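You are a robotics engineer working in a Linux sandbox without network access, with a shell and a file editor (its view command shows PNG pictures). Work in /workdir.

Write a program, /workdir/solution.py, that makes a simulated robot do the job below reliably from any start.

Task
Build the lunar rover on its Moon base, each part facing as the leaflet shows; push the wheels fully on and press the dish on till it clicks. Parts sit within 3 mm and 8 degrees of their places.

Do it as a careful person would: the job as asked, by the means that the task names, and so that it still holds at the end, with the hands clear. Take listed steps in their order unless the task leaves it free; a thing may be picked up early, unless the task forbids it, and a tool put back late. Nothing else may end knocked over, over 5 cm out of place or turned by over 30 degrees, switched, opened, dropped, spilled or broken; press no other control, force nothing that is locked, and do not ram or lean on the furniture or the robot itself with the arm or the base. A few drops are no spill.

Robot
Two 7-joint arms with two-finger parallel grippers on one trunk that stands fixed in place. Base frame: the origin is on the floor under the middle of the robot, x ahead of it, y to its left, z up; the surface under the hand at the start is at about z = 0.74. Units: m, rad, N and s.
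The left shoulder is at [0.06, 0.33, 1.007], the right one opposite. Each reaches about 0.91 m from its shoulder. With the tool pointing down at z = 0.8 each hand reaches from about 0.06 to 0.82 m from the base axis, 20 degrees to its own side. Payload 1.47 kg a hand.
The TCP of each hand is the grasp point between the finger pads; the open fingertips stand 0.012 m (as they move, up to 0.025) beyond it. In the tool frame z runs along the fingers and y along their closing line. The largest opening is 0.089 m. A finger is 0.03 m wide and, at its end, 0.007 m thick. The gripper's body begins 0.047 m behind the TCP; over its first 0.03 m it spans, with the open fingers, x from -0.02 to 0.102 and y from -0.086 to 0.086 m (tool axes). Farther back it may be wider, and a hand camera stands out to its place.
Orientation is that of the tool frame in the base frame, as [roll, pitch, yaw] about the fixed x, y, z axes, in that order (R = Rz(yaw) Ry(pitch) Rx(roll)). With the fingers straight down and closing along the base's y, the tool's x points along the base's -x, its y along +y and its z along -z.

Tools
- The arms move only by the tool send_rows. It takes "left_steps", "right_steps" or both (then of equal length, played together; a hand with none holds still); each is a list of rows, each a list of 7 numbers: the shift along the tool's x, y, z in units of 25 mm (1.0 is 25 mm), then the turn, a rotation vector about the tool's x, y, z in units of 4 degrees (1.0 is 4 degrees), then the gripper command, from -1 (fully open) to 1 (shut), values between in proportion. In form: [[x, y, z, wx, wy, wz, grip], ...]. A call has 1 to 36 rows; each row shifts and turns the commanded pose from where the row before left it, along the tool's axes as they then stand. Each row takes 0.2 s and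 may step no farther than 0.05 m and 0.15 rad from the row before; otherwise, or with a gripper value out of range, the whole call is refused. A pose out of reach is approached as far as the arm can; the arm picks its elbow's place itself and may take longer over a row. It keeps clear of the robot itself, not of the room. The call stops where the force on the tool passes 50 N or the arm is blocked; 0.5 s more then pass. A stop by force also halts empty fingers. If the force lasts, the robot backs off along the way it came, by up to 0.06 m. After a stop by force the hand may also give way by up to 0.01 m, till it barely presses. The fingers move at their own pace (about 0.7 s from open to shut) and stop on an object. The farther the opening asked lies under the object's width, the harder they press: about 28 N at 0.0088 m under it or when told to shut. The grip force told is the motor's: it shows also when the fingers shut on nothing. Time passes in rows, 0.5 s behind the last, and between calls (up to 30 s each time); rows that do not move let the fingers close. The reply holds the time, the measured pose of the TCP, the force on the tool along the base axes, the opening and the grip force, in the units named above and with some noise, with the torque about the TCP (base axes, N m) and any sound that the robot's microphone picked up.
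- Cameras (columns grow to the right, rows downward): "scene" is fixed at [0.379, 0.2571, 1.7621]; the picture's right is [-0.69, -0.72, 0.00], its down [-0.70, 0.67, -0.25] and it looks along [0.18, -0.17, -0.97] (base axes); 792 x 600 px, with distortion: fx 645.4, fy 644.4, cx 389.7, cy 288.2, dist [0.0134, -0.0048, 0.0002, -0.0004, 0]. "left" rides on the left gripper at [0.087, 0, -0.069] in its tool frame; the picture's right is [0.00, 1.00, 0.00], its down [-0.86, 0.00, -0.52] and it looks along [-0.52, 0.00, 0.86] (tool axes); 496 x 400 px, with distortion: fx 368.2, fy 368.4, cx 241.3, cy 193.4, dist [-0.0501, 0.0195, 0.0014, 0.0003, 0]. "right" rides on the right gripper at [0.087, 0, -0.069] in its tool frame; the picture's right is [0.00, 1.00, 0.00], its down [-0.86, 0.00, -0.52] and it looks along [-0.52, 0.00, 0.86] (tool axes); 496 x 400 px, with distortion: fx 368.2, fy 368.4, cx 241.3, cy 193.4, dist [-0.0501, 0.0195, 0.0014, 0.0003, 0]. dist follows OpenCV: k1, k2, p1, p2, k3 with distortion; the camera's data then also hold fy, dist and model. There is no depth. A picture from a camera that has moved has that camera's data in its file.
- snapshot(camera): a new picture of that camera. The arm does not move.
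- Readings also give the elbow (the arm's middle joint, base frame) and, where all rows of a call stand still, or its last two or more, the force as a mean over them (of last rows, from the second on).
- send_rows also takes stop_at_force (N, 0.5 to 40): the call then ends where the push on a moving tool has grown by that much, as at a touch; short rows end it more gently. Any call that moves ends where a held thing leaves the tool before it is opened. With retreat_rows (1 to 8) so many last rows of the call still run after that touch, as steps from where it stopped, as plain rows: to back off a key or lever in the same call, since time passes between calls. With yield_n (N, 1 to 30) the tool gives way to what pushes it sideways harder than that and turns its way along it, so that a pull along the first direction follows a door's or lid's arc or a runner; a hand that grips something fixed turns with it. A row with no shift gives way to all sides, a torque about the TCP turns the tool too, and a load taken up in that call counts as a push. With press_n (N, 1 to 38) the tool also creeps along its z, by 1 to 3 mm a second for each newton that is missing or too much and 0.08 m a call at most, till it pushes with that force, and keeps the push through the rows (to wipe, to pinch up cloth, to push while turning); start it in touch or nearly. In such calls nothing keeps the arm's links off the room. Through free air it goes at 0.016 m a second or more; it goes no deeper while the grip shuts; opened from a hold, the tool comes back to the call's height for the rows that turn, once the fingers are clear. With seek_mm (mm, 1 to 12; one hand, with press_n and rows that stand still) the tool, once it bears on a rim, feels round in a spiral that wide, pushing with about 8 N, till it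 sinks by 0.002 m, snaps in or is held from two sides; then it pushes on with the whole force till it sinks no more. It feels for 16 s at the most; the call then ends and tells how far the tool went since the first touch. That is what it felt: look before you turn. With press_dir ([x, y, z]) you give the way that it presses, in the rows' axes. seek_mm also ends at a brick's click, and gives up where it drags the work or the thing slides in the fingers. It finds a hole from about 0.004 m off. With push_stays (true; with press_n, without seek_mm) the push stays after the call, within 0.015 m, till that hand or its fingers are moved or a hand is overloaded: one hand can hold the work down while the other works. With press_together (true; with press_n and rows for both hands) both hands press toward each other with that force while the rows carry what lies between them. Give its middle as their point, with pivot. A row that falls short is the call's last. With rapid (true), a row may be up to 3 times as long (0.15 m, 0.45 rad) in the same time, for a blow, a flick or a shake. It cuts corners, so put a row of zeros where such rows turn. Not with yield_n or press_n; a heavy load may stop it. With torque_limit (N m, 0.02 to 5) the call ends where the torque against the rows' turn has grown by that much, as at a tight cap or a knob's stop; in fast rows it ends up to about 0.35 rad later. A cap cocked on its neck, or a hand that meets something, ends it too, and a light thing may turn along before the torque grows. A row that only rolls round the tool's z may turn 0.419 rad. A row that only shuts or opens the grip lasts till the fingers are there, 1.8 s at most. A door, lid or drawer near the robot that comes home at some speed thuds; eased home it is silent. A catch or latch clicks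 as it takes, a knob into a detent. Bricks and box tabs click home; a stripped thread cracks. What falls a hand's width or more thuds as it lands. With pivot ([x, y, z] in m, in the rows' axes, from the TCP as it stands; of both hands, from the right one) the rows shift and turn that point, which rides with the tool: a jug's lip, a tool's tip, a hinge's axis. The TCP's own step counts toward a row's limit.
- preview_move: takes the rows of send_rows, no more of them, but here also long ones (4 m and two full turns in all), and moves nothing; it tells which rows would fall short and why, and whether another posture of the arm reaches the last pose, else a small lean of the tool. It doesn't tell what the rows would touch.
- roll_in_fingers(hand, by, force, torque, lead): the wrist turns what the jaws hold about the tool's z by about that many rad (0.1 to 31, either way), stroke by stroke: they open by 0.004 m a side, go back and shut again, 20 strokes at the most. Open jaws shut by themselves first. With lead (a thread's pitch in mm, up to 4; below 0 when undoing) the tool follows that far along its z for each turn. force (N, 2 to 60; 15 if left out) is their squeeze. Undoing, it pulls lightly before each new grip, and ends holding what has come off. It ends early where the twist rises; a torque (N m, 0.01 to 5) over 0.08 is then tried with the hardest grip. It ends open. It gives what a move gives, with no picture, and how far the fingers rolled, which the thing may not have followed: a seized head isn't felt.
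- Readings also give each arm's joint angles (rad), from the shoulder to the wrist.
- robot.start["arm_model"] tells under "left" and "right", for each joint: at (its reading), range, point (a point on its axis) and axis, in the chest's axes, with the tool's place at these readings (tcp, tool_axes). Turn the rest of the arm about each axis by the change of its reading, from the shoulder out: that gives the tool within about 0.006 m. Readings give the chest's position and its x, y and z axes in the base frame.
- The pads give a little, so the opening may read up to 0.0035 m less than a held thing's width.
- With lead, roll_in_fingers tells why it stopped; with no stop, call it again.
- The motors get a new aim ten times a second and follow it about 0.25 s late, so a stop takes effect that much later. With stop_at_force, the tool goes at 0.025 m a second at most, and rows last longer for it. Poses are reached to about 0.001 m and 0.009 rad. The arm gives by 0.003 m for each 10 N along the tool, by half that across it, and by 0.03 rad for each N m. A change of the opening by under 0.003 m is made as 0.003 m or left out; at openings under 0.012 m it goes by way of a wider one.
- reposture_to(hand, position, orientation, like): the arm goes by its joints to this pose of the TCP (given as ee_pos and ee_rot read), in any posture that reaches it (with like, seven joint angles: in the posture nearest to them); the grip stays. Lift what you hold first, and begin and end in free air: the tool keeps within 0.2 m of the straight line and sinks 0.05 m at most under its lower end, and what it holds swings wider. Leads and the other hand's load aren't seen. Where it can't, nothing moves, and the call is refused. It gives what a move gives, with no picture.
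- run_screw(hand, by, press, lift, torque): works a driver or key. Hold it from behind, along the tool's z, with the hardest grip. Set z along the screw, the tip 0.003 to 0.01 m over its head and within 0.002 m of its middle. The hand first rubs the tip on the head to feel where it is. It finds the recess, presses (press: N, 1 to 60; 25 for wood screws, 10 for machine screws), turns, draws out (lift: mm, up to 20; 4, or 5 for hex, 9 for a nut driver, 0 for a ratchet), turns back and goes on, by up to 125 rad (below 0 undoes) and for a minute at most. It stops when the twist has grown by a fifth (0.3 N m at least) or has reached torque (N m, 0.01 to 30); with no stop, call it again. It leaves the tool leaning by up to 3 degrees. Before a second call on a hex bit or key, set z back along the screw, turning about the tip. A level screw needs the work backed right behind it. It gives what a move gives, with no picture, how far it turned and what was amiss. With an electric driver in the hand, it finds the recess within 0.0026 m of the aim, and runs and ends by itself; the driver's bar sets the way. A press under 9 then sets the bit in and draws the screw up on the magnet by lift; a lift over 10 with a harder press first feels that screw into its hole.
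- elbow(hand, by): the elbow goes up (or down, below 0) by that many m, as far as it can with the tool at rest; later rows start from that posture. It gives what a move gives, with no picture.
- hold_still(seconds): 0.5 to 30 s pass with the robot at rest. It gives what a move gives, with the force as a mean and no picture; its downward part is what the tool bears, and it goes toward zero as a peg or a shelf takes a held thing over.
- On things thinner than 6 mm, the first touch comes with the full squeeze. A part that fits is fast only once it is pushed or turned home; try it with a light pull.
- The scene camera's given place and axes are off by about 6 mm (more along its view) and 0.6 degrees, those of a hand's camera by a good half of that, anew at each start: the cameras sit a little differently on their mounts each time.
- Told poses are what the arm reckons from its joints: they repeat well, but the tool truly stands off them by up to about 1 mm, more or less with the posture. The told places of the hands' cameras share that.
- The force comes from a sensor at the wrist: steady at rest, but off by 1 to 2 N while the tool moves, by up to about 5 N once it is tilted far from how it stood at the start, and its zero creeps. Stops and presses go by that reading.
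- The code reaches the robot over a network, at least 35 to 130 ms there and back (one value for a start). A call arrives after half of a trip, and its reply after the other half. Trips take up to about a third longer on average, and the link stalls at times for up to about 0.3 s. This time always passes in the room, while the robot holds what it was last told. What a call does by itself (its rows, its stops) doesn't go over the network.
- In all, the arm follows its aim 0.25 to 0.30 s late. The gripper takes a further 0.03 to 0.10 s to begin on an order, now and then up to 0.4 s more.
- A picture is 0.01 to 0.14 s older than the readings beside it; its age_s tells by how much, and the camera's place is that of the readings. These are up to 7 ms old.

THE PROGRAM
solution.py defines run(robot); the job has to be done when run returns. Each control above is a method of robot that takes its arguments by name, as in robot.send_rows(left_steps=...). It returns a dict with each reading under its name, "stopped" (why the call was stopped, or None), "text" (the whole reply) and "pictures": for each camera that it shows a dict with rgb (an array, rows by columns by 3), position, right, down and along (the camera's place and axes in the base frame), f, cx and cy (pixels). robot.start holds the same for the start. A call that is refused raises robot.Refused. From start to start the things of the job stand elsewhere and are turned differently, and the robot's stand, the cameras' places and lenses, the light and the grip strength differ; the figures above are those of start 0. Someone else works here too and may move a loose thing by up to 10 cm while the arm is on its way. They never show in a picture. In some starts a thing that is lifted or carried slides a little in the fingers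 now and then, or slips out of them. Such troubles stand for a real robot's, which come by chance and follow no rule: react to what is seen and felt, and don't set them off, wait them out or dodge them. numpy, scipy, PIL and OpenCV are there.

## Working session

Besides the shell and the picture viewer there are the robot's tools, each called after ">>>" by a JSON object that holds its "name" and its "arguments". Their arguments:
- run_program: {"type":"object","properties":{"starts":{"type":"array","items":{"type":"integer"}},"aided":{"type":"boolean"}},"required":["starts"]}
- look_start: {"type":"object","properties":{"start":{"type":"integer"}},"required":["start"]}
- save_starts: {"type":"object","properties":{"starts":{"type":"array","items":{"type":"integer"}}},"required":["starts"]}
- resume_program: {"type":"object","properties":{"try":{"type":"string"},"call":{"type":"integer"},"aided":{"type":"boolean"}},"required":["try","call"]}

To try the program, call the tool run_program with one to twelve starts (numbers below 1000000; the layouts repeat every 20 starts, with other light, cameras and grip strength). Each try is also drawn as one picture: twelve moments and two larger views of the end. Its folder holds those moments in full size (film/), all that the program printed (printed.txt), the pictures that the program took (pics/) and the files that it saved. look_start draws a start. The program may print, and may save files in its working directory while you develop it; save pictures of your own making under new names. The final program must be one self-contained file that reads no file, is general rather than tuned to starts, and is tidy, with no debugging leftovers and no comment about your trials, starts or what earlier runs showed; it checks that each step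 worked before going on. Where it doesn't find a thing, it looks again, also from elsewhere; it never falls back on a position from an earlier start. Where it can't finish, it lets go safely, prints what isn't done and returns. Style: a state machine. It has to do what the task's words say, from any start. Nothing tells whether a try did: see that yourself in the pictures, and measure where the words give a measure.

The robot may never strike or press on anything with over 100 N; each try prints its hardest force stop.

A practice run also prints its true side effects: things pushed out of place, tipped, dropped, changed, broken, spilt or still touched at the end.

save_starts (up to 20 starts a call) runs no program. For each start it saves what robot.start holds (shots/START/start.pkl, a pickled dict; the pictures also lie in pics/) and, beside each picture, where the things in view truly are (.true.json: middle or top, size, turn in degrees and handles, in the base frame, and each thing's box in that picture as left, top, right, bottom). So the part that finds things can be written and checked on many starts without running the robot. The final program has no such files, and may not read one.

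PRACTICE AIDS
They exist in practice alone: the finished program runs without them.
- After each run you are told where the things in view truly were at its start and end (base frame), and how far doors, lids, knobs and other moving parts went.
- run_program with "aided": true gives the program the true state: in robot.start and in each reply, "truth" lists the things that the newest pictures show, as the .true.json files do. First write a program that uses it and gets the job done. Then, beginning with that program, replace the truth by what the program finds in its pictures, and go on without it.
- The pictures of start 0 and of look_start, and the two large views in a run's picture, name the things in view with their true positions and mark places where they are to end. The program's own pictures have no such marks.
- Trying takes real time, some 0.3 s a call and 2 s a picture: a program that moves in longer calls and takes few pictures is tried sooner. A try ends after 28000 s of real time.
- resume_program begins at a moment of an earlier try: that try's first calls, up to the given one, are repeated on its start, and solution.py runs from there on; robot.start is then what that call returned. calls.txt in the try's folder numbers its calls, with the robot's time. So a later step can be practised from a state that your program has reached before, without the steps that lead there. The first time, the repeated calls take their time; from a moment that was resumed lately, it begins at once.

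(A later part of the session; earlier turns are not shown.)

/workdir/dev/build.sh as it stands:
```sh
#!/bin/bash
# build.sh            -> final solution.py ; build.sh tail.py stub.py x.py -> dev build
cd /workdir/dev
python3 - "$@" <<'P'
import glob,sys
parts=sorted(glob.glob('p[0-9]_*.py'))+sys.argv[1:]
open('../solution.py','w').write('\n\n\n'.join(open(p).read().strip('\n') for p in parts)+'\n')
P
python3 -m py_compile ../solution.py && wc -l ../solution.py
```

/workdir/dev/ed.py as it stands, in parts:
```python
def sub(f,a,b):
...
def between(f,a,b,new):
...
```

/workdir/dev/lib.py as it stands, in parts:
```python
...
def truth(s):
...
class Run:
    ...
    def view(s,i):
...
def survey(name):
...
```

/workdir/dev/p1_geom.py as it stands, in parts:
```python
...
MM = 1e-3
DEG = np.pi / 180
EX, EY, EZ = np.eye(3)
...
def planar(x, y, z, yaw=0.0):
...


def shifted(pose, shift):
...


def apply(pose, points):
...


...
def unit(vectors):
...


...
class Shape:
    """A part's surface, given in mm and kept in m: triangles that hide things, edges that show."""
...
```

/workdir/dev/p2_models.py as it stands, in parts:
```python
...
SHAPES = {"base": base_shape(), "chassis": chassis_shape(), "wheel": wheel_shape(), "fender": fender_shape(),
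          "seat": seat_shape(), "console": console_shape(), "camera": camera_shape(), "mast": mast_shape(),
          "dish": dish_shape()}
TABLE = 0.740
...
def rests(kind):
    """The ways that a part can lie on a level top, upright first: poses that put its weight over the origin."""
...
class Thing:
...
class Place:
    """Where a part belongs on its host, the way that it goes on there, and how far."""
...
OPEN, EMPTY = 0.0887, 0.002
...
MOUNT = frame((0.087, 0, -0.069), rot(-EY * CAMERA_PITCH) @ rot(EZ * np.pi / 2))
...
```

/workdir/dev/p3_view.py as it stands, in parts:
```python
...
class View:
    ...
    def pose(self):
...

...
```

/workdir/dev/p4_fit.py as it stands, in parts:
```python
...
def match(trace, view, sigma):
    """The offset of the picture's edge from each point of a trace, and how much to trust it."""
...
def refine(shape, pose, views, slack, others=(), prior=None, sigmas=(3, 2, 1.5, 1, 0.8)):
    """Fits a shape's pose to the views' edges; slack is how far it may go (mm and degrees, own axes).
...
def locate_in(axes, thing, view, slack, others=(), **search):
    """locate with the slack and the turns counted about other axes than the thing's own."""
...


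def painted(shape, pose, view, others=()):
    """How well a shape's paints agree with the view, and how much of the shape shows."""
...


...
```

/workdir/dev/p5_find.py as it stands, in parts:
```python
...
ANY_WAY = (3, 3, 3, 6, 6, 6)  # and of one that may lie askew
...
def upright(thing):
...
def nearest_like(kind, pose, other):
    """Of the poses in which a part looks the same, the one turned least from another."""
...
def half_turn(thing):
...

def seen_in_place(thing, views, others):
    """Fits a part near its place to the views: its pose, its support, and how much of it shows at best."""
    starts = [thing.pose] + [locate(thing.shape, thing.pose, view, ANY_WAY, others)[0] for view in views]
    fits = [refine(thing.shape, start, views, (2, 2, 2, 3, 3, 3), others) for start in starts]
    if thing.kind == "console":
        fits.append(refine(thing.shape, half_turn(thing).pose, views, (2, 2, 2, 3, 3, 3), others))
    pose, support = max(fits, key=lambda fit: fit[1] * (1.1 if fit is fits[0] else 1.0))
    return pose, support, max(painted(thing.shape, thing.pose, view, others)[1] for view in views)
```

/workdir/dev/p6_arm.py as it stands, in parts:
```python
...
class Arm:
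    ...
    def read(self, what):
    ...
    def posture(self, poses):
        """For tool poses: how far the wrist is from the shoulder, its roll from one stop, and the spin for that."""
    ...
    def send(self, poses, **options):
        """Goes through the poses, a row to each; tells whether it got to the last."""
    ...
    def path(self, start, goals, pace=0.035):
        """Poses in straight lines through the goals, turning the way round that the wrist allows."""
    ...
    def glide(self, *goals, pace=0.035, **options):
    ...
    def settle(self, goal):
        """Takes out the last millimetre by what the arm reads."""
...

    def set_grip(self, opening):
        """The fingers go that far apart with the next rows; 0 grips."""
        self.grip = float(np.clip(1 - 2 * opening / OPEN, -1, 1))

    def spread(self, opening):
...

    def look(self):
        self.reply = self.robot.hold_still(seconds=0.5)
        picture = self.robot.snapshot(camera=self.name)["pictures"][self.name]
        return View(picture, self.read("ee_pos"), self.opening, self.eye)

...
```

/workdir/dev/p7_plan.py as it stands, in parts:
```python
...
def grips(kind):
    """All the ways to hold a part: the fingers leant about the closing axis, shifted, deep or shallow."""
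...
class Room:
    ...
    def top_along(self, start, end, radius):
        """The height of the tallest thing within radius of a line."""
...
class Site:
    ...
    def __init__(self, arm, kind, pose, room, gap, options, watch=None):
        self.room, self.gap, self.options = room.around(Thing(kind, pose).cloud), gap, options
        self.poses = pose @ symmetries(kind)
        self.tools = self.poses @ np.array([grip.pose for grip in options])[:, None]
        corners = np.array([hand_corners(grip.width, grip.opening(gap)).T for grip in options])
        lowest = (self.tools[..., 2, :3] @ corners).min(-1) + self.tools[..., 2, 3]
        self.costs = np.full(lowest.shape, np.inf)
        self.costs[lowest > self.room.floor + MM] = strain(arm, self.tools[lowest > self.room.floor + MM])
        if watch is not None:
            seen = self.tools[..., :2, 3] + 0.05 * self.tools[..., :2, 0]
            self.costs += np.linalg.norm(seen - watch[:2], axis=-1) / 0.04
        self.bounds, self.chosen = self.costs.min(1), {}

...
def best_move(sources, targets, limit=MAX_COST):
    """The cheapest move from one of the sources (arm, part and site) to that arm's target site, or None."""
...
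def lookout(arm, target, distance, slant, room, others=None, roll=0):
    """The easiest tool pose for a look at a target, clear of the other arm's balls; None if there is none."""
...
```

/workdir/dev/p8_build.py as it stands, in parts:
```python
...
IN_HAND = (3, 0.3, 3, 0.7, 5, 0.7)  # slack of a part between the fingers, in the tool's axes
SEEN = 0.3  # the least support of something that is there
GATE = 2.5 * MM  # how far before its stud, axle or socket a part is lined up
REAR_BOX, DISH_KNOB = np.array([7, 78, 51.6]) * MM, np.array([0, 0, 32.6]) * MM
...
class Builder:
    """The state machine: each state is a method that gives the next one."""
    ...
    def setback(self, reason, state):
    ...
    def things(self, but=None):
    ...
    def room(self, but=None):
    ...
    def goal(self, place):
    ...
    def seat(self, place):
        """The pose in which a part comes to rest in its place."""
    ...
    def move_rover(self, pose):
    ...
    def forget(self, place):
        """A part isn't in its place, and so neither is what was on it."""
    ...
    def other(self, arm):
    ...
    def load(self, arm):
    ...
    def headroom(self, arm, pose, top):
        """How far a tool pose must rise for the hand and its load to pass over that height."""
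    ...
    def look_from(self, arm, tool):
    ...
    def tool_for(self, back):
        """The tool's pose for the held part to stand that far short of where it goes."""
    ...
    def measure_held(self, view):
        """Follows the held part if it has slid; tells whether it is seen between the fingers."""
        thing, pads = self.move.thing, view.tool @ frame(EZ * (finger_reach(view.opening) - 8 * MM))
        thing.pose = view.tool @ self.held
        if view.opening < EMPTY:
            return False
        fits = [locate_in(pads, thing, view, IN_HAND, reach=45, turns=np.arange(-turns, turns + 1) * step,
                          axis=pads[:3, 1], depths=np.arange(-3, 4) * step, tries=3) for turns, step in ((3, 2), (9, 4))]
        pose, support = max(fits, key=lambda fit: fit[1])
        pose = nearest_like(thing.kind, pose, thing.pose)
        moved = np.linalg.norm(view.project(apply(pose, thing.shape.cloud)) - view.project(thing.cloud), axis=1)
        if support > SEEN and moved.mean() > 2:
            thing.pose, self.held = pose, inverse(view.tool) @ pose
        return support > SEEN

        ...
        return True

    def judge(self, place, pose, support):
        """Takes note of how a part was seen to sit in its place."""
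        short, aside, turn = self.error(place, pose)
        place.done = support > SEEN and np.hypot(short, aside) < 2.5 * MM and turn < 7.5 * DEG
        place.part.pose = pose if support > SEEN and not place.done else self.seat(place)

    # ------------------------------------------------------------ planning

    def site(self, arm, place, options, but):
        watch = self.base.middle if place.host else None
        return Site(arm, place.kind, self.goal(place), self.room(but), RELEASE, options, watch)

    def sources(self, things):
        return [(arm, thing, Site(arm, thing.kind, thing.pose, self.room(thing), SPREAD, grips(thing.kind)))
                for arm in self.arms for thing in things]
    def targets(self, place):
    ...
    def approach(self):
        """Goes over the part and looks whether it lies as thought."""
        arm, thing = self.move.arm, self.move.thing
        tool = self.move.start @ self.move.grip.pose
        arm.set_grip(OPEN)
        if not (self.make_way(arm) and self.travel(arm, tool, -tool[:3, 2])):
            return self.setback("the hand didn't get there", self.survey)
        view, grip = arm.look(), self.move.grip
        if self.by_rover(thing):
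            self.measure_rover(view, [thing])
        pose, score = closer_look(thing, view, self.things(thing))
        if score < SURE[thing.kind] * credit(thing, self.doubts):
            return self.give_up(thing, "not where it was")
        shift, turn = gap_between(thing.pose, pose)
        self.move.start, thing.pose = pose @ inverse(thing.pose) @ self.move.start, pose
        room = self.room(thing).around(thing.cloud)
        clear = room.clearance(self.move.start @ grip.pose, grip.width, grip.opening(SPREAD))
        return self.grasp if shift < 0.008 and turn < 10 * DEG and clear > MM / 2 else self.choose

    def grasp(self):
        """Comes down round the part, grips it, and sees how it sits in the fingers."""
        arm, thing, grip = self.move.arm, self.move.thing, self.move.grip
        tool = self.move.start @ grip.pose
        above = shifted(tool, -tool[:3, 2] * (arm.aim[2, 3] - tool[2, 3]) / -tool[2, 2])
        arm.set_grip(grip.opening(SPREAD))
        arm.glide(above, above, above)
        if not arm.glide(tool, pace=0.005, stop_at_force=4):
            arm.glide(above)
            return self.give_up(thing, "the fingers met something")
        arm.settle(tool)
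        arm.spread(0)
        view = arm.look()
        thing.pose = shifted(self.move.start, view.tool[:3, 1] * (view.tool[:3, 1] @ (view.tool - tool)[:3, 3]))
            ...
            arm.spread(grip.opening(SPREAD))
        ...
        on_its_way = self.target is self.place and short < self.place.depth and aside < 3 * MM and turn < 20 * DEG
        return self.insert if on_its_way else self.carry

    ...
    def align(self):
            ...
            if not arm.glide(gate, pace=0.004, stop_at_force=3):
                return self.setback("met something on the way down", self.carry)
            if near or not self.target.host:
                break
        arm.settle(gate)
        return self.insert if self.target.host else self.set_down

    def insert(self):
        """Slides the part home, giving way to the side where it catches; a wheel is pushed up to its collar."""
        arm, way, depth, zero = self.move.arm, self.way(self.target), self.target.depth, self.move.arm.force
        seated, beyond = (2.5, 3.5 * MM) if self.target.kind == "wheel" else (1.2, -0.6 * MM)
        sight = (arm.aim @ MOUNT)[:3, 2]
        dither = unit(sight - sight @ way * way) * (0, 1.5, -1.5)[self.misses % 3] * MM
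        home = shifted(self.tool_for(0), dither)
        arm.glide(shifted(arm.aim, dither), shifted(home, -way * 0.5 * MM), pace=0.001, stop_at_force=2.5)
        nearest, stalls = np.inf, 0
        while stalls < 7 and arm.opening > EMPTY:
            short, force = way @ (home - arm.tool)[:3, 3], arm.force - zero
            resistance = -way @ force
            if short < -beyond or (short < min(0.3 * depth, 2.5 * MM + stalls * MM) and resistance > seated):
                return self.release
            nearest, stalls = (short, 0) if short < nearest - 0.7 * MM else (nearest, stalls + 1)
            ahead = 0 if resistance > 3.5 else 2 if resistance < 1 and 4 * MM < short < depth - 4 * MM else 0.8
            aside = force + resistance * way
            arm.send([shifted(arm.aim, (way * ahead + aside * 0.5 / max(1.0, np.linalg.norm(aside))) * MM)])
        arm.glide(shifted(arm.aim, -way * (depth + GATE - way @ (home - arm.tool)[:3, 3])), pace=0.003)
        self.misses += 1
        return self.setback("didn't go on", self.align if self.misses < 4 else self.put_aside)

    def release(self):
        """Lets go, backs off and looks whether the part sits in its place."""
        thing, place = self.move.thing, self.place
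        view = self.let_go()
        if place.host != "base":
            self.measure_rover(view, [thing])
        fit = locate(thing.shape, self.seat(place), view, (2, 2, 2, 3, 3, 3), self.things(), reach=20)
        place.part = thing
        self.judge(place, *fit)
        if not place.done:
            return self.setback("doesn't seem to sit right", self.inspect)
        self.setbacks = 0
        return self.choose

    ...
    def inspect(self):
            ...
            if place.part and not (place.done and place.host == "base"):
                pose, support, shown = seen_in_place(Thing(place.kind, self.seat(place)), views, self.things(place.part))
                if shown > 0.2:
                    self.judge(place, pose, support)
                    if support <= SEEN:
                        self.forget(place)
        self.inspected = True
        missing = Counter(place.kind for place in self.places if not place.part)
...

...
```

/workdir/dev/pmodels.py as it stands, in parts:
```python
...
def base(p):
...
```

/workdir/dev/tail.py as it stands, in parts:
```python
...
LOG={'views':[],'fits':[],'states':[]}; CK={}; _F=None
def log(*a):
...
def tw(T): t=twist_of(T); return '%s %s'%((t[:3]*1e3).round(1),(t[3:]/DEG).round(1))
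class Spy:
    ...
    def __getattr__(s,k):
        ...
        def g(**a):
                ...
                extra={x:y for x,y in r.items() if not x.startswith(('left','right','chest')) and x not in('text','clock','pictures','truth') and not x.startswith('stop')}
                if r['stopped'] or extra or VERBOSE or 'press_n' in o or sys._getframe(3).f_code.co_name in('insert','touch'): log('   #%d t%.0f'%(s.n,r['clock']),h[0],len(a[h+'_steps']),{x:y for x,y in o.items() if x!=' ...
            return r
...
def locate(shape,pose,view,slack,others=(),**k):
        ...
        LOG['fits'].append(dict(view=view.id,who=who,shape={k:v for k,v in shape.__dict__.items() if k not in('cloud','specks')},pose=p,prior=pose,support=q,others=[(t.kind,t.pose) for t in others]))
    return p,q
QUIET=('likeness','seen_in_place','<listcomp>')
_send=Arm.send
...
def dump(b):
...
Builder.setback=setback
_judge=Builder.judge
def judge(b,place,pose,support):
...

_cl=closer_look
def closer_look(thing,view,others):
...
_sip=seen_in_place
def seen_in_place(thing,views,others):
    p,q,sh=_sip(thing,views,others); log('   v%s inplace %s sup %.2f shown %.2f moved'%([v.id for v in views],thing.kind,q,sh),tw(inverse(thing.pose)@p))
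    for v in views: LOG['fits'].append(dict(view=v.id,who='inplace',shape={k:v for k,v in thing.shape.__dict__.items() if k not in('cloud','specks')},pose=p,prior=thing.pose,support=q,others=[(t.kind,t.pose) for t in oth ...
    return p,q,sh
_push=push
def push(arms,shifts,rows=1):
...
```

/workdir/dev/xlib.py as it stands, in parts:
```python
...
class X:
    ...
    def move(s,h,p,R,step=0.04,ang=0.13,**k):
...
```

```bash
cd /workdir/dev; cat t_st.py; cat t_feas.py; cat t_held.py; python3 t_st.py 2>&1 | tail -40
```

```text
from lib import *
import re
W=[]
for d in sorted(glob.glob('/workdir/runs/01[79]*')+glob.glob('/workdir/runs/02*')):
    if sys.argv[1:] and not any(a in d for a in sys.argv[1:]): continue
    if not os.path.exists(d+'/dev.txt'): continue
    out=[]; kind=''; prev=None; n=0
    for l in open(d+'/dev.txt'):
        m=re.match(r'#(\d+) t\d+ r\d+ (\w+) (\w+)',l)
        if m:
            kind=m[3]; n+=m[2]=='CARRY'; prev=None
        m=re.match(r'\s+v(\d+) measure_held sup ([\d.]+) moved \[(.*)\] \[(.*)\]',l)
        if m and m[1]!=prev:
            prev=m[1]; t=np.array(m[3].split(),float); r=np.array(m[4].split(),float)
            if (np.linalg.norm(t)>1.8 or np.linalg.norm(r)>2.5) and not(kind=='fender' and '019' in d): out.append('%s(%.0f,%.0f;%.0f)'%(kind[:4],t[0],t[2],r[1]))
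        if 'left the tool' in l: out.append('SLIP '+kind)
        if 'not where it was' in l: out.append('moved '+kind)
    print(os.path.basename(d),n,' '.join(out))
    if os.path.exists(d+'/ck.pkl') and '017' not in d:
        r=Run(os.path.basename(d)); ck=pickle.load(open(d+'/ck.pkl','rb')); cs=sorted(ck)
        for c0,c in zip(cs,cs[1:]):
            if ck[c][0]=='release':
                b=checkpoint(r,c); a=b.move.arm; off=twist_of(inverse(b.tool_for(0)@b.held)@a.tool@b.held); w=(b.goal(b.target)[:3,:3].T@b.way(b.target))
                o=(b.tool_for(0)@b.held)[:3,:3]@off[:3]; way=b.way(b.target)
                W.append((b.place.kind+('' if b.place.kind!='wheel' else ' in' if a.tool[:3,0]@way>0 else ' out'),np.linalg.norm(np.cross(o,way))*1e3,-o@way*1e3,c-c0,(b.move.grip.pose[:3,3]*1e3).round().astype(int).tolist()))
for k in sorted({w[0] for w in W}):
    A=np.array([w[1:4] for w in W if w[0]==k]); print(k,len(A),'aside',np.percentile(A[:,0],[50,90,100]).round(1),'short',np.percentile(A[:,1],[0,50,100]).round(1),'calls',np.percentile(A[:,2],[50,90,100]))
print(Counter(str(w[4]) for w in W if w[0]=='fender'))
# feasibility of every step for base poses at the edge of the range, parts taken from a spot
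from lib import *
class R: pass
r=R(); r.start=start(5)
for x,y in eval(sys.argv[1]):
  for yaw in range(0,360,30):
    b=Builder(r); b.move_rover(planar(x,y,TABLE,(yaw+10)*DEG)); b.extent=np.r_[b.base.cloud,[[x+.11,y+.2,.74]]]; out=[]; worst=0
    sp=(x-.17,0) if x>.55 else (x+.05,y-.2)
    for pl in b.places:
        if pl.kind!='chassis':
            things=[Thing(pl.kind,planar(*sp,TABLE,a*DEG)@rests(pl.kind)[0]) for a in (0,90,180,270)]
            m=best_move(b.sources(things),b.targets(pl)); c=m.cost if m else 99
            if c>20: out.append('%s:%.0f'%(pl.kind[:3],c))
        pl.part=Thing(pl.kind,b.seat(pl)); pl.done=True
    pts=[apply(b.built[0].pose,REAR_BOX),apply(b.built[-1].pose,DISH_KNOB)]
    c=min(best_pair(a,pts,b.room())[0] for a in (b.arms,b.arms[::-1]))
    if c>30: out.append('press:%.0f'%c)
    if out: print(x,y,yaw+10,*out,flush=True)
from lib import *
for n in sys.argv[1:]:
    r=Run(n); ck=pickle.load(open(r.dir+'/ck.pkl','rb')); out=[]
    for f in r.log['fits']:
        if f['who']!='measure_held': continue
        mv=twist_of(inverse(f['prior'])@f['pose'])
        if f['support']>.58 and np.linalg.norm(mv[:3])<.002: continue
        v=r.view(f['view']); sh=Shape(); sh.__dict__.update(f['shape']); res=[]
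        for turns, depths in ((range(-6, 7, 2), range(-6, 7, 2)), (range(-36, 37, 4), range(-12, 13, 4))):
            p,q=locate(sh,f['prior'],v,IN_HAND,reach=45,turns=turns,axis=f['prior'][:3,1],depths=depths,tries=3); res.append('%.2f %s'%(q,tw(inverse(f['prior'])@p)))
        print(n[-3:],'v%d'%f['view'],len(sh.tris),' | '.join(res))
017_start202 15 
017_start205 15 moved fender moved camera moved camera moved camera moved camera moved camera
017_start213 9 SLIP fender moved fender
017_start219 15 
019_start220 5 
019_start221 6 whee(-1,-2;-1) whee(-1,-5;-3)
019_start223 6 whee(-0,-6;-4) moved fender
019_start225 1 chas(-2,-0;36)
019_start227 5 whee(-0,-2;-1) whee(-0,-2;-2)
019_start229 21 
019_start230 11 
019_start232 7 whee(-1,-5;-4)
020_start240 15 moved chassis whee(-1,2;1) whee(-1,2;1) mast(-1,2;0) mast(-1,2;0) dish(1,-2;1)
020_start243 9 moved chassis whee(-0,-2;-2) SLIP fender moved fender
020_start245 24 came(0,-1;3) moved wheel
020_start247 16 
020_start249 16 whee(-0,-3;-2)
020_start250 17 cons(-1,1;0)
020_start251 15 moved seat
camera 7 aside [0.6 1.4 2.5] short [-0.3  0.3  0.8] calls [ 2. 11. 11.]
chassis 12 aside [1.4 2.2 3. ] short [0.1 0.5 3. ] calls [12. 13. 14.]
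console 7 aside [0.5 1.1 1.3] short [0.5 0.8 0.9] calls [ 2.  10.4 11. ]
dish 6 aside [0.4 0.9 1.1] short [0.4 1.3 1.5] calls [1. 1. 1.]
fender 34 aside [0.4 0.8 1. ] short [0.  0.6 1.1] calls [ 2. 11. 12.]
mast 7 aside [0.6 1.6 2.6] short [0.3 0.5 1.5] calls [1. 2. 2.]
seat 14 aside [0.6 0.9 1.2] short [0.5 0.9 1.4] calls [12. 12. 13.]
wheel in 44 aside [0.7 1.2 1.6] short [-2.  -0.9  0.7] calls [ 4.5 18.  22. ]
wheel out 5 aside [1.3 2.  2.2] short [-1.   0.6  1.3] calls [ 4.  20.4 22. ]
Counter({'[13, 0, 45]': 21, '[13, -4, 48]': 2, '[13, 7, 45]': 2, '[-8, 0, 45]': 1, '[13, -20, 44]': 1, '[13, -10, 44]': 1, '[13, 0, 48]': 1, '[13, 25, 43]': 1, '[13, -4, 46]': 1, '[13, 4, 46]': 1, '[13, -7, 45]': 1, '[13, 4, 48]': 1})
```

```bash
cd /workdir/dev; cat > t_judge.py <<'E'
# tight fit at the seat against free fit, on real release pictures; also with the place pretended elsewhere
from lib import *
rows=[]
for n in sys.argv[1:]:
    r=Run(n); ck=pickle.load(open(r.dir+'/ck.pkl','rb'))
    for f in r.log['fits']:
        if f['who']!='release': continue
        v=r.view(f['view']); sh=Shape(); sh.__dict__.update(f['shape']); kind=[k for k,s in SHAPES.items() if len(s.tris)==len(sh.tris) and np.allclose(s.tris,sh.tris)]
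        if not kind: continue
        kind=kind[0]; sh=SHAPES[kind]; oth=[Thing(*o) for o in f['others']]
        way=-EZ
        if kind=='wheel':
            ch=[o for o in oth if o.kind=='chassis'][0]; way=-np.sign((inverse(ch.pose)@f['prior'])[0,3])*ch.pose[:3,0]
        res=[]
        for d in (0,4,8):
            pr=shifted(f['prior'],way*d*MM)
            pa,sa=refine(sh,pr,[v],(.5,.5,.5,1.5,1.5,1.5),oth,sigmas=(2,1.5,1,.8))
            pb,sb=locate(sh,pr,v,(2,2,2,3,3,3),oth,reach=20)
            m=sh.middle; e=[(apply(pr,m)-apply(p,m))*1e3 for p in (pa,pb)]
            res.append((sa,e[0]@way,np.linalg.norm(np.cross(e[0],way)),sb,e[1]@way,np.linalg.norm(np.cross(e[1],way))))
        rows.append((n,f['view'],kind,res))
pickle.dump(rows,open('/tmp/judge_%s.pkl'%sys.argv[1],'wb'))
E
(python3 t_judge.py 020_start240 020_start243 020_start245 020_start247 019_start221 019_start227 & python3 t_judge.py 020_start249 020_start250 020_start251 019_start229 019_start230 019_start232; wait)
cat > t_judge2.py <<'E'
import pickle,glob,numpy as np
np.set_printoptions(suppress=True,linewidth=200,precision=2)
R=[r for f in glob.glob('/tmp/judge_*.pkl') for r in pickle.load(open(f,'rb'))]
for k in sorted({r[2] for r in R}):
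    A=np.array([r[3] for r in R if r[2]==k])
    for j,d in enumerate((0,4,8)):
        a=A[:,j]; p=lambda x:np.percentile(x,[0,50,100])
        print(k,len(A),d,'sa',p(a[:,0]),'short',p(a[:,1]),'| sb/sa',p(a[:,3]/a[:,0]),'short',p(a[:,4]),'aside',p(a[:,5]))
E
python3 t_judge2.py
```

```text
camera 7 0 sa [0.57 0.69 0.74] short [-0.5   0.08  0.64] | sb/sa [0.97 1.02 1.06] short [-4.85  0.32  1.5 ] aside [0.04 0.55 0.83]
camera 7 4 sa [0.37 0.44 0.57] short [-0.28  0.5   0.64] | sb/sa [1.11 1.63 1.82] short [-2.11  3.37  5.04] aside [0.2  0.37 1.12]
camera 7 8 sa [0.34 0.38 0.55] short [-0.2   0.12  0.31] | sb/sa [1.17 1.81 1.96] short [0.72 6.07 8.15] aside [0.33 0.74 2.75]
chassis 12 0 sa [0.27 0.64 0.72] short [-0.22  0.13  0.77] | sb/sa [1.   1.08 2.51] short [-0.14  0.16  0.84] aside [0.26 1.38 3.04]
chassis 12 4 sa [0.28 0.35 0.44] short [0.13 0.74 3.39] | sb/sa [1.03 1.15 1.55] short [0.63 2.64 3.93] aside [0.38 1.05 4.15]
chassis 12 8 sa [0.11 0.16 0.32] short [-0.15  0.52  1.85] | sb/sa [1.06 1.72 2.55] short [1.03 2.36 3.01] aside [0.23 4.47 6.6 ]
console 7 0 sa [0.78 0.82 0.84] short [-0.34  0.09  0.46] | sb/sa [1.   1.   1.01] short [-0.84  0.25  0.98] aside [0.14 0.35 0.98]
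console 7 4 sa [0.33 0.39 0.54] short [-0.18  0.85  1.21] | sb/sa [1.52 1.99 2.34] short [2.46 3.75 4.73] aside [0.09 0.42 1.33]
console 7 8 sa [0.24 0.3  0.4 ] short [-0.08  0.26  0.44] | sb/sa [2.05 2.65 3.25] short [5.88 7.24 8.37] aside [0.05 0.68 1.83]
dish 6 0 sa [0.66 0.74 0.76] short [0.21 0.83 1.42] | sb/sa [1.   1.01 1.05] short [-0.29  0.91  1.65] aside [0.36 0.66 1.52]
dish 6 4 sa [0.19 0.24 0.44] short [0.2  0.29 1.44] | sb/sa [1.68 2.98 3.8 ] short [3.42 4.63 5.47] aside [0.35 0.77 1.79]
dish 6 8 sa [0.14 0.16 0.2 ] short [-0.12 -0.03  0.21] | sb/sa [3.79 4.64 5.24] short [7.13 8.39 9.25] aside [0.39 0.96 2.09]
fender 34 0 sa [0.25 0.78 0.83] short [-0.43  0.69  1.33] | sb/sa [0.98 1.   2.6 ] short [-0.85  0.85  1.68] aside [0.7  1.06 2.09]
fender 34 4 sa [0.25 0.5  0.67] short [0.88 1.94 3.28] | sb/sa [1.05 1.55 3.23] short [2.89 4.64 5.32] aside [0.57 1.06 2.34]
fender 34 8 sa [0.19 0.25 0.4 ] short [-0.22  0.73  1.49] | sb/sa [1.9  3.07 3.85] short [4.23 8.38 9.15] aside [ 0.41  1.09 11.96]
mast 7 0 sa [0.09 0.61 0.68] short [-0.19  0.04  0.24] | sb/sa [0.99 1.01 2.25] short [-0.78  0.19  0.34] aside [0.15 0.54 9.17]
mast 7 4 sa [0.1  0.34 0.4 ] short [-0.26  0.04  0.11] | sb/sa [1.68 1.9  2.46] short [0.28 2.97 3.55] aside [0.67 1.35 9.34]
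mast 7 8 sa [0.09 0.22 0.29] short [-0.18  0.01  0.08] | sb/sa [2.34 2.79 3.95] short [0.29 5.82 6.82] aside [1.08 2.02 9.61]
seat 14 0 sa [0.65 0.74 0.79] short [0.3  0.52 0.83] | sb/sa [0.99 1.   1.01] short [0.28 0.89 1.49] aside [0.12 0.49 0.82]
seat 14 4 sa [0.48 0.56 0.58] short [0.06 0.72 1.22] | sb/sa [1.19 1.34 1.45] short [3.71 4.39 5.01] aside [0.3  0.6  1.09]
seat 14 8 sa [0.27 0.37 0.48] short [-0.38  0.6   1.09] | sb/sa [1.36 1.88 2.66] short [3.76 6.36 7.82] aside [0.54 1.88 4.34]
wheel 49 0 sa [0.59 0.77 0.87] short [-0.02  0.27  0.9 ] | sb/sa [0.98 1.   1.06] short [-0.12  0.42  1.41] aside [0.03 0.35 1.81]
wheel 49 4 sa [0.17 0.25 0.35] short [-0.21  0.24  0.49] | sb/sa [2.3  3.01 4.56] short [3.88 4.43 5.44] aside [0.02 0.34 1.83]
wheel 49 8 sa [0.1  0.18 0.28] short [-0.28  0.12  0.55] | sb/sa [2.86 4.02 7.13] short [7.84 8.41 9.43] aside [0.02 0.33 1.54]
```

```bash
cd /workdir/dev; cat > t_ins.py <<'E'
import re,glob,sys,numpy as np,collections
out=collections.defaultdict(list)
for d in sorted(glob.glob('/workdir/runs/01[79]*/dev.txt')+glob.glob('/workdir/runs/02*/dev.txt')):
    cur=None
    for l in open(d):
        m=re.match(r'#(\d+) t\d+ r\d+ (\w+) (\w+)',l)
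        if m:
            if cur and cur[1] and m[2]=='RELEASE':
                A=np.array(cur[1]); out[cur[0]].append((d.split('/')[3][-3:],[(round((z-A[-1,0])*1e3),f) for z,f in A]))
            cur=(m[3],[]) if m[2]=='INSERT' and m[3]!='wheel' else None
        m=re.match(r'\s+#\d+ t\d+ [lr] .*?\[(.*?)\] F \[(.*?)\]',l)
        if m and cur: cur[1].append((float(m[1].split(',')[2]),float(m[2].split(',')[2])))
for k,v in out.items():
    print(k,len(v))
    for n,s in v:
        if any(z>=3 and f>.9 for z,f in s): print('  ',n,' '.join('%d:%.1f'%x for x in s))
E
python3 t_ins.py
```

```text
chassis 17
   213 14:0.0 14:0.2 14:1.5 11:-0.9 9:-0.8 7:-1.1 5:-1.1 3:-1.2 3:-1.3 2:-1.2 1:-1.2 0:-1.2 0:-0.7
   221 12:-0.8 11:1.0 11:1.8 10:2.5 10:0.0 8:-1.1 6:-1.5 4:-1.4 2:-1.4 0:-1.5 0:-0.9 0:1.2
   223 14:-0.3 14:0.4 14:2.1 12:-0.2 11:-1.0 9:-1.0 7:-1.3 5:-1.3 3:-1.4 2:-1.3 1:-1.3 1:-1.4 0:-0.2
   230 14:-1.2 14:0.5 13:1.4 10:-1.5 9:-1.0 7:-1.4 5:-1.3 3:-1.7 2:-1.0 0:-1.0 0:-1.1 0:2.4
   232 13:-0.3 13:0.5 13:1.7 11:-0.9 9:-1.2 7:-1.1 5:-1.2 3:-1.0 3:-1.2 2:-1.0 1:-1.2 0:-1.3
   240 14:0.4 14:1.6 13:2.3 10:-1.0 9:-0.3 7:-1.4 6:0.0 4:-0.3 2:0.2 0:-0.4 0:0.2 0:3.0
   250 14:-0.6 14:1.0 13:1.2 12:-1.1 11:-1.2 9:-1.5 7:-1.2 5:-1.2 3:-1.0 2:-0.9 2:-0.5 0:-0.7 0:-0.4 0:1.3
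fender 38
   240 8:0.7 8:1.9 7:0.0 6:-0.2 5:-0.1 3:-0.1 2:0.0 2:0.0 1:-0.2 0:-0.2
   251 9:0.2 9:0.0 9:2.4 6:0.1 6:0.2 4:0.1 2:0.2 1:0.1 0:0.0 0:0.2 0:1.6
seat 17
   219 9:-0.3 9:1.6 7:-0.6 7:-0.2 6:-0.4 5:-0.4 2:-0.4 3:-0.3 2:-0.3 0:-0.1 0:-0.1 0:1.1
   229 9:0.4 9:1.6 7:0.0 6:0.2 6:0.1 5:0.1 3:0.1 2:0.3 1:0.3 1:0.3 0:0.1 0:1.7
   250 9:0.6 9:0.6 9:2.7 6:0.2 6:-0.2 6:-0.1 5:0.0 3:-0.1 1:-0.1 1:-0.1 0:0.0 0:1.5
   251 9:-0.2 9:-0.2 9:2.0 9:3.9 7:-0.9 6:-0.5 6:-0.5 5:-0.6 2:-0.5 3:-0.4 1:-0.4 0:-0.6 0:2.2
console 8
   240 9:-0.1 9:1.9 7:-0.2 7:-0.4 6:-0.4 5:-0.3 3:-0.3 1:-0.5 0:-0.5 0:1.1
camera 6
mast 5
```

```bash
cd /workdir/dev
python3 - <<'E'
from ed import *
sub('p6_arm.py','''    def set_grip(self, opening):''','''    def creep(self, way, step):
        """A small step along a way, giving way to what pushes from the side."""
        aside = np.cross(np.cross(way, self.force - self.zero), way)
        self.send([shifted(self.aim, way * step + aside * 0.5 * MM / max(1.0, np.linalg.norm(aside)))])

    def set_grip(self, opening):''')
sub('p6_arm.py','''    def look(self):
        self.reply = self.robot.hold_still(seconds=0.5)
''','''    def pause(self):
        self.reply = self.robot.hold_still(seconds=0.5)

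    def look(self):
        self.pause()
''')
between('p5_find.py','def seen_in_place',None,'''def clearly_better(fit, other):
    return fit[1] > 1.12 * other[1] + 0.02


def seen_in_place(thing, views, others):
    """Fits a part to the views, in its place unless it clearly sits otherwise; gives its pose and support."""
    home = refine(thing.shape, thing.pose, views, (0.5, 0.5, 0.5, 1.5, 1.5, 1.5), others, sigmas=(2, 1.5, 1, 0.8))
    starts = [locate(thing.shape, thing.pose, view, ANY_WAY, others)[0] for view in views]
    if thing.kind == "console":
        starts.append(half_turn(thing).pose)
    best = max((refine(thing.shape, start, views, ANY_WAY, others) for start in starts), key=lambda fit: fit[1])
    return best if clearly_better(best, home) else home
''')
between('p8_build.py','    def judge','    # ------------------------------------------------------------ planning','''    def judge(self, place, views):
        """Takes note of how a part sits in its place; tells whether it is seen there at all."""
        pose, support = seen_in_place(Thing(place.kind, self.seat(place)), views, self.things(place.part))
        short, aside, turn = self.error(place, pose)
        place.done = support > SEEN and short < 2.8 * MM and aside < 5 * MM and turn < 12 * DEG
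        place.part.pose = pose if support > SEEN and not place.done else self.seat(place)
        return support > SEEN

''')
sub('p8_build.py','''        fit = locate(thing.shape, self.seat(place), view, (2, 2, 2, 3, 3, 3), self.things(), reach=20)
        place.part = thing
        self.judge(place, *fit)
''','''        place.part = thing
        self.judge(place, [view])
''')
sub('p8_build.py','''                pose, support, shown = seen_in_place(Thing(place.kind, self.seat(place)), views, self.things(place.part))
                if shown > 0.2:
                    self.judge(place, pose, support)
                    if support <= SEEN:
                        self.forget(place)
''','''                shown = max(painted(place.part.shape, self.seat(place), view, self.things(place.part))[1]
                            for view in views)
                if shown > 0.25 and not self.judge(place, views):
                    self.forget(place)
''')
between('p8_build.py','        fits = [locate_in(pads','        pose = nearest_like(thing.kind, pose, thing.pose)\n        moved','''        pose, support = locate_in(pads, thing, view, IN_HAND, turns=())
        for turns, step in ((3, 2), (9, 4)):
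            fit = locate_in(pads, thing, view, IN_HAND, reach=45, turns=np.arange(-turns, turns + 1) * step,
                            axis=pads[:3, 1], depths=np.arange(-3, 4) * step, tries=3)
            if fit[1] > support + 0.03 * step:
                pose, support = fit
''')
between('p8_build.py','    def insert(self)','    def release(self)','''    def insert(self):
        """Slides the part home, giving way to the side where it catches; a wheel is pushed up to its collar."""
        arm, way, depth = self.move.arm, self.way(self.target), self.target.depth
        seated, beyond = (2.5, 3.5 * MM) if self.target.kind == "wheel" else (1.2, -0.6 * MM)
        sight = (arm.aim @ MOUNT)[:3, 2]
        dither = unit(sight - sight @ way * way) * (0, 1.5, -1.5)[self.misses % 3] * MM
        home = shifted(self.tool_for(0), dither)
        free, nearest, stalls = min(depth, way @ (home - arm.tool)[:3, 3]), np.inf, 0
        arm.glide(shifted(arm.aim, dither), shifted(home, -way * min(0.4 * free, 4 * MM)), pace=0.001, stop_at_force=2.5)
        while stalls < 7 and arm.opening > EMPTY:
            short, resistance = way @ (home - arm.tool)[:3, 3], way @ (arm.zero - arm.force)
            if resistance < seated:
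                free = short
            elif free - short > 0.55 * depth:  # it has missed, and tips the rover
                break
            if short < -beyond or (short < min(0.3 * depth, 2.5 * MM + stalls * MM) and resistance > seated):
                return self.release
            nearest, stalls = (short, 0) if short < nearest - 0.7 * MM else (nearest, stalls + 1)
            ahead = 0 if resistance > 3.5 else 2 if resistance < 1 and 4 * MM < short < depth - 4 * MM else 0.8
            arm.creep(way, ahead * MM)
        self.misses += 1
        return self.setback("didn't go on", self.draw_back)

    def draw_back(self):
        """Draws the held part off its place, and feels that the rover doesn't come along."""
        arm, way, start = self.move.arm, self.way(self.place), self.move.arm.aim
        for _ in np.arange(self.error(self.place, arm.tool @ self.held)[0], self.place.depth + GATE, 2 * MM):
            arm.creep(-way, 2 * MM)
        arm.pause()
        if self.place.host != "base" and way @ (arm.force - arm.zero) > 0.8:
            arm.glide(start, pace=0.002)
            return self.setback("sticks", self.release)
        return self.carry if not self.misses else self.align if self.misses < 4 else self.put_aside

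''')
sub('p8_build.py','''        arm.settle(gate)
        return self.insert if''','''        arm.settle(gate)
        arm.pause()
        arm.zero = arm.force
        return self.insert if''')
sub('p8_build.py','''        arm.settle(tool)
        arm.spread(0)''','''        arm.settle(tool)
        arm.spread(0)''')
sub('p8_build.py','''        view, grip = arm.look(), self.move.grip
''','''        view, grip = arm.look(), self.move.grip
        arm.zero = arm.force
''')
sub('p8_build.py','return self.insert if on_its_way else self.carry','return self.insert if on_its_way else self.draw_back')
sub('p8_build.py','GATE = 2.5 * MM','GATE = 4 * MM')
sub('p8_build.py','''                return self.setback("met something on the way down", self.carry)''','''                self.misses += 1
                return self.setback("met something on the way down", self.carry if self.misses < 3 else self.put_aside)''')
sub('p8_build.py','''        watch = self.base.middle if place.host else None
''','''        watch = shifted(self.base.pose, self.way(place) * (place.depth + GATE)) if place.host else None
''')
sub('p7_plan.py','''        if watch is not None:
            seen = self.tools[..., :2, 3] + 0.05 * self.tools[..., :2, 0]
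            self.costs += np.linalg.norm(seen - watch[:2], axis=-1) / 0.04
''','''        if watch is not None:  # the camera should look at the chassis, not past it
            seen = apply(inverse(watch), self.tools[..., :3, 3] + 0.05 * self.tools[..., :3, 0])[..., :2]
            past = np.linalg.norm(np.maximum(np.abs(seen + (0, 0.007)) - (0.025, 0.08), 0), axis=-1)
            self.costs += np.minimum((past / 0.03) ** 2, 9)
''')
s=open('tail.py').read()
i=s.index('_judge=Builder.judge'); j=s.index('_cl=closer_look')
s=s[:i]+'''_error=Builder.error
def error(b,place,pose):
    e=_error(b,place,pose)
    if sys._getframe(1).f_code.co_name=='judge': log('   judge',place.kind,'short %.1f aside %.1f turn %.1f sup %.2f'%(e[0]*1e3,e[1]*1e3,e[2]/DEG,LOG['fits'][-1]['support']))
    return e
Builder.error=error

'''+s[j:]
s=s.replace("p,q,sh=_sip(thing,views,others); log('   v%s inplace %s sup %.2f shown %.2f moved'%([v.id for v in views],thing.kind,q,sh),tw(inverse(thing.pose)@p))","p,q=_sip(thing,views,others)").replace("    return p,q,sh\n","    return p,q\n").replace("in('insert','touch')","in('insert','touch','draw_back') or sys._getframe(4).f_code.co_name in('insert','draw_back')")
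open('tail.py','w').write(s)
E
cat > t_rest.py <<'E'
from lib import *
for k in SHAPES:
    print(k,[(np.round(-r[2,:3],2).tolist(),round(apply(r,SHAPES[k].cloud)[:,2].max()*1e3)) for r in rests(k)])
E
python3 t_rest.py; cat t_plan2.py t_plan3.py
```

```text
base [([0.0, -0.0, -1.0], 31)]
chassis [([0.0, -0.0, -1.0], 52)]
wheel [([0.0, -0.0, -1.0], 54), ([-1.0, 0.0, 0.0], 17)]
fender [([0.39, -0.0, -0.92], 32), ([0.0, -0.59, -0.81], 36), ([-0.0, 0.59, -0.81], 36), ([-0.76, -0.65, 0.0], 56), ([-0.76, 0.65, 0.0], 56), ([-1.0, 0.0, 0.0], 40), ([1.0, -0.0, 0.0], 40), ([-0.0, -0.0, 1.0], 28)]
seat [([0.0, -0.0, -1.0], 45), ([0.0, -0.96, -0.28], 41), ([-0.0, 1.0, -0.02], 33), ([1.0, -0.0, 0.0], 34), ([-1.0, 0.0, 0.0], 34), ([0.0, -0.72, 0.7], 32)]
console [([0.0, -0.0, -1.0], 41), ([0.0, -1.0, -0.0], 16), ([1.0, -0.0, 0.0], 28), ([-1.0, 0.0, 0.0], 28), ([-0.0, 1.0, -0.0], 16), ([-0.0, -0.0, 1.0], 41)]
camera [([0.0, -0.0, -1.0], 37), ([0.0, -0.9, -0.43], 37), ([-0.33, -0.88, -0.33], 38), ([0.33, -0.88, -0.33], 38), ([-0.0, 0.98, -0.21], 36), ([-1.0, 0.0, 0.05], 18), ([1.0, -0.0, 0.05], 18), ([-0.0, -0.0, 1.0], 37)]
mast [([0.0, -0.0, -1.0], 65), ([-0.81, -0.59, 0.03], 19), ([-0.0, -0.0, 1.0], 65)]
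dish [([0.0, -0.0, -1.0], 33), ([-0.57, 0.41, -0.71], 40), ([0.48, -0.09, 0.87], 36), ([-0.0, -0.0, 1.0], 33)]
from lib import *
class R: pass
for s in map(int,sys.argv[1:]):
    r=R(); r.start=start(s); T=truth(s); b=Builder(r); t0=time.time()
    base=[t for t in T if t.kind=='base']
    if not base: print(s,'no base'); continue
    b.base=base[0]; b.extent=np.concatenate([t.cloud for t in T]); b.loose=[t for t in T if t.kind!='base']; out=[]
    while True:
        pl=next((p for p in b.places if not p.done),None)
        if not pl: break
        alike=[p for p in b.places if p.kind==pl.kind and not p.done]; things=[t for t in b.loose if t.kind==pl.kind]
        if not things: pl.part=Thing(pl.kind,b.goal(pl)); pl.done=True; out.append(pl.kind[:3]+':--'); continue
        m,pl=max([(best_move(b.sources(things),b.targets(p)),p) for p in alike],key=lambda x:x[0].cost if x[0] else -1)
        if m:
            th=m.thing; out.append('%s:%s%.0f'%(pl.kind[:3],m.arm.name[0],m.cost))
            if pl.kind=='chassis':
                w=b.other(m.arm); tool=shifted(m.end,EZ*.0185)@m.grip.pose
                lk=lookout(w,b.base.middle,.40,45,b.room(),m.arm.balls(tool)); out.append('watch:%s'%(None if lk is None else '%.0f'%strain(w,lk[None])[0]))
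        else: th=things[0]; out.append(pl.kind[:3]+':NONE')
        th.pose=b.goal(pl); b.loose.remove(th); pl.part=th; pl.done=True
    pts=[apply(b.built[0].pose,REAR_BOX),apply(b.built[-1].pose,DISH_KNOB)]
    res=[(best_pair(a,pts,b.room()),a) for a in (b.arms,b.arms[::-1])]
    (c,tools),a=min(res,key=lambda x:x[0][0])
    lk=[lookout(x,b.base.middle+EZ*.04,.3,42,b.room(),roll=70*DEG) for x in b.arms]
    print(s,(b.base.pose[:2,3]*1e3).round(),'%.0f'%(yaw_of(b.base.pose)/DEG),' '.join(out),'| press %.0f'%c,a[0].name[0],'| insp',[l is not None for l in lk],'%.0fs'%(time.time()-t0),flush=True)
# offline run of choose() on real survey data, moves applied ideally
from lib import *
class R: pass
for n in sys.argv[1:]:
    V,T=survey(n); r=R(); r.start=start(int(n.split('start')[1])%20); b=Builder(r); O=Overview(V); t0=time.time()
    b.move_rover(O.search([Thing('base',np.eye(4))],[(TABLE,np.ones_like(O.table))],1,[],[])[0].pose)
    b.loose=O.loose_parts(Counter(p.kind for p in b.places),[b.base],[]); b.spots=O.spots(); b.extent=np.concatenate([t.cloud for t in b.things()]); out=[]
    while True:
        t1=time.time(); s=b.choose()
        if s!=b.approach: out.append(s.__name__); break
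        m=b.move; m.thing.pose=m.end
        if b.target is b.place:
            b.loose.remove(m.thing); b.place.part=m.thing; b.place.done=True; m.thing.pose=b.seat(b.place); out.append('%s:%s%.0f'%(b.place.kind[:3],m.arm.name[0],m.cost))
        else: out.append('%s>(%.0f,%.0f):%s%.0f[%.0fs]'%(b.place.kind[:3],*m.end[:2,3]*1e3,m.arm.name[0],m.cost,time.time()-t1))
    print(n[-3:],' '.join(out),'%.0fs'%(time.time()-t0),flush=True)
```

```bash
cd /workdir/dev; cat > t_graph.py <<'E'
# which rests lead to which, on a bare spot
from lib import *
class R: pass
r=R(); r.start=start(0)
b=Builder(r); b.move_rover(planar(.6,.1,TABLE,80*DEG)); b.extent=np.r_[b.base.cloud,[[.75,.3,.74]]]
sp=(.43,-.05)
for pl in b.places:
    k=pl.kind
    if k in sys.argv[1:] and k not in [p.kind for p in b.places if p.done]:
        t0=time.time(); RS=rests(k); print(k,len(grips(k)),'grips')
        tg=b.targets(pl); asd=[[b.targets(Place(k,None,planar(*sp,TABLE,y*DEG)@q,-EZ,.015)) for y in (0,90,180,270)] for q in RS]
        for i,q in enumerate(RS):
            row=[]; yaws=range(0,360,45); src=[b.sources([Thing(k,planar(*sp,TABLE,y*DEG)@q)]) for y in yaws]
            def c(s,ts):
                ms=[m.cost for m in (best_move(s,t) for t in ts) if m]; return min(ms) if ms else None
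            def f(ts):
                cs=[c(s,ts) for s in src]; ok=[x for x in cs if x is not None]
                return '%d/8(%2.0f)'%(len(ok),np.median(ok)) if ok else '   -   '
            print(i,str(np.round(-q[2,:3],1).tolist()).ljust(20),'place',f([tg]),'|',' '.join(f(a) if j!=i else '   .   ' for j,a in enumerate(asd)),flush=True)
        print('%.0fs'%(time.time()-t0))
    pl.part=Thing(pl.kind,b.seat(pl)); pl.done=True
E
(timeout 560 python3 t_graph.py fender seat console > /tmp/g1.txt & timeout 560 python3 t_graph.py camera mast dish wheel > /tmp/g2.txt; wait); cat /tmp/g1.txt /tmp/g2.txt
```

```text
fender 1562 grips
0 [0.4, -0.0, -0.9]    place 8/8( 9) |    .    8/8(12) 8/8(12)    -       -       -    8/8(14)    -   
1 [0.0, -0.6, -0.8]    place 8/8(11) | 8/8(11)    .    8/8(11)    -       -       -       -       -   
2 [-0.0, 0.6, -0.8]    place 8/8(11) | 8/8(11) 8/8(11)    .       -       -       -       -       -   
3 [-0.8, -0.6, 0.0]    place    -    |    -       -       -       .       -       -       -       -   
4 [-0.8, 0.6, 0.0]     place    -    |    -       -       -       -       .       -       -       -   
5 [-1.0, 0.0, 0.0]     place    -    |    -       -       -       -       -       .       -       -   
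6 [1.0, -0.0, 0.0]     place    -    | 8/8(14)    -       -       -       -       -       .       -   
7 [-0.0, -0.0, 1.0]    place    -    |    -       -       -       -       -       -       -       .   
2s
seat 3594 grips
0 [0.0, -0.0, -1.0]    place 8/8( 0) |    .    8/8(14)    -    7/8(17) 7/8(17)    -   
1 [0.0, -1.0, -0.3]    place 8/8(14) | 8/8(14)    .       -       -       -    8/8(20)
2 [-0.0, 1.0, -0.0]    place    -    |    -       -       .       -       -       -   
3 [1.0, -0.0, 0.0]     place 6/8(21) | 6/8(17)    -       -       .       -       -   
4 [-1.0, 0.0, 0.0]     place 5/8(20) | 6/8(17)    -       -       -       .       -   
5 [0.0, -0.7, 0.7]     place    -    |    -    8/8(20)    -       -       -       .   
2s
console 2880 grips
0 [0.0, -0.0, -1.0]    place 8/8( 1) |    .       -    6/8(18) 6/8(18)    -       -   
1 [0.0, -1.0, -0.0]    place    -    |    -       .       -       -       -       -   
2 [1.0, -0.0, 0.0]     place 7/8(19) | 6/8(18)    -       .       -       -       -   
3 [-1.0, 0.0, 0.0]     place 6/8(20) | 6/8(18)    -       -       .       -       -   
4 [-0.0, 1.0, -0.0]    place    -    |    -       -       -       -       .       -   
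5 [-0.0, -0.0, 1.0]    place    -    |    -       -       -       -       -       .   
1s
wheel 2880 grips
0 [0.0, -0.0, -1.0]    place 8/8( 2) |    .       -   
1 [-1.0, 0.0, 0.0]     place 8/8(34) |    -       .   
3s
camera 2140 grips
0 [0.0, -0.0, -1.0]    place 8/8( 5) |    .    8/8(10) 8/8(13) 8/8(13) 8/8(16)    -       -       -   
1 [0.0, -0.9, -0.4]    place 8/8(13) | 8/8(10)    .    8/8( 3) 8/8( 3)    -       -       -       -   
2 [-0.3, -0.9, -0.3]   place 6/8(21) | 8/8(13) 8/8( 3)    .    8/8( 5)    -       -       -       -   
3 [0.3, -0.9, -0.3]    place 6/8(21) | 8/8(13) 8/8( 3) 8/8( 5)    .       -       -       -       -   
4 [-0.0, 1.0, -0.2]    place    -    | 8/8(16)    -       -       -       .       -       -       -   
5 [-1.0, 0.0, 0.0]     place    -    |    -       -       -       -       -       .       -       -   
6 [1.0, -0.0, 0.0]     place    -    |    -       -       -       -       -       -       .       -   
7 [-0.0, -0.0, 1.0]    place    -    |    -       -       -       -       -       -       -       .   
2s
mast 1400 grips
0 [0.0, -0.0, -1.0]    place 8/8( 5) |    .       -       -   
1 [-0.8, -0.6, 0.0]    place    -    |    -       .       -   
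2 [-0.0, -0.0, 1.0]    place    -    |    -       -       .   
1s
dish 1514 grips
0 [0.0, -0.0, -1.0]    place 8/8( 6) |    .    8/8(10)    -       -   
1 [-0.6, 0.4, -0.7]    place 8/8(10) | 8/8(10)    .       -       -   
2 [0.5, -0.1, 0.9]     place    -    |    -       -       .    8/8(20)
3 [-0.0, -0.0, 1.0]    place    -    |    -       -    8/8(20)    .   
7s
```

```bash
cd /workdir/dev; cat > x7.py <<'E'
# data: drop parts on the way to the rover, then survey and close views
import random
def HOOK(b,state):
    rnd=random.Random(int(b.robot.start['left_ee_pos'][0]*1e4))
    while not b.places[0].done and state:
        log(state.__name__); state=state()
    dropped=[]
    for kind in ('mast','dish','camera','console','seat','fender','fender','wheel','seat'):
        pl=next(p for p in b.places if p.kind==kind)
        if kind=='dish': pl=Place('dish','chassis',planar(-.024,-.103,.0917),-EZ,.007)
        things=[t for t in b.loose if t.kind==kind]
        if not things: continue
        m=best_move(b.sources(things),b.targets(pl))
        if not m: log('no move',kind); continue
        b.move,b.place,b.target,b.setbacks=m,pl,pl,0
        s=b.approach()
        if s!=b.grasp: log('skip',kind,s.__name__); continue
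        if b.grasp()!=b.carry: log('skip2',kind); continue
        arm=m.arm; goal=b.tool_for(pl.depth+GATE); top=b.room(m.thing).top_along(arm.aim[:3,3],goal[:3,3],.13)
        st=shifted(arm.aim,EZ*b.headroom(arm,arm.aim,top)); en=shifted(goal,EZ*b.headroom(arm,goal,top))
        arm.glide(st); P=arm.path(arm.aim,[en],pace=.02); k=rnd.randrange(1,len(P)-1)
        arm.send(P[:k]); arm.set_grip(OPEN); arm.send(P[k:k+3]); log('dropped',kind,'at',(P[k]@b.held)[:3,3].round(3)); b.held=None; dropped.append(kind)
    n=len(LOG['views']); log('survey from view',n); b.survey()
    log('   base',tw(b.base.pose),' '.join('%s(%.0f,%.0f,%.0f)%s'%(t.kind[:4],*t.middle*1e3,'' if upright(t) else '!') for t in b.loose))
    CK[b.robot.n]=('choose',dump(b))
    T0={(o['name'],tuple(np.round(o['centre'],2))) for v in LOG['views'][:8] for o in v['truth']}; seen={}
    for v in LOG['views'][n:]:
        for o in v['truth']:
            if any(k in o['name'] for k in dropped) and not any(a==o['name'] and np.linalg.norm(np.array(c)-o['centre'])<.012 for a,c in T0): seen[(o['name'],tuple(np.round(o['centre'],2)))]=o
    LOG['close']=[]
    for o in sorted(seen.values(),key=lambda o:o['centre'][1]):
        c=np.array(o['centre']); log(o)
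        if c[2]<.73: continue
        arm=b.arms[0] if c[1]>0 else b.arms[1]; ids=[]
        for roll in (50,170,290):
            tool=lookout(arm,c,.24,25,b.room(),roll=roll*DEG)
            if tool is not None: ids.append(b.look_from(arm,tool).id)
        LOG['close'].append((o,ids))
    return None
E
./build.sh tail.py x7.py; python3 - <<'E'
from lib import *
class R: pass
r=R(); r.start=start(0); T=truth(0); b=Builder(r)
b.base=[t for t in T if t.kind=='base'][0]; b.extent=np.concatenate([t.cloud for t in T])
for roll in (50,170,290):
    t=lookout(b.arms[0],np.array([.5,.1,.75]),.24,25,b.room(),roll=roll*DEG); print(tw(t), b.arms[0].posture(t)[1]/DEG)
E
```

```text
2178 ../solution.py
[480.2  89.8 889.7] [  41.2 -169.1    2.2] 54.33620356015171
[518.7  88.  889.7] [170.9 -50.    9.1] 174.944896155029
[501.  122.2 889.7] [-127.  -121.4   -6.8] 295.7185585341929
```

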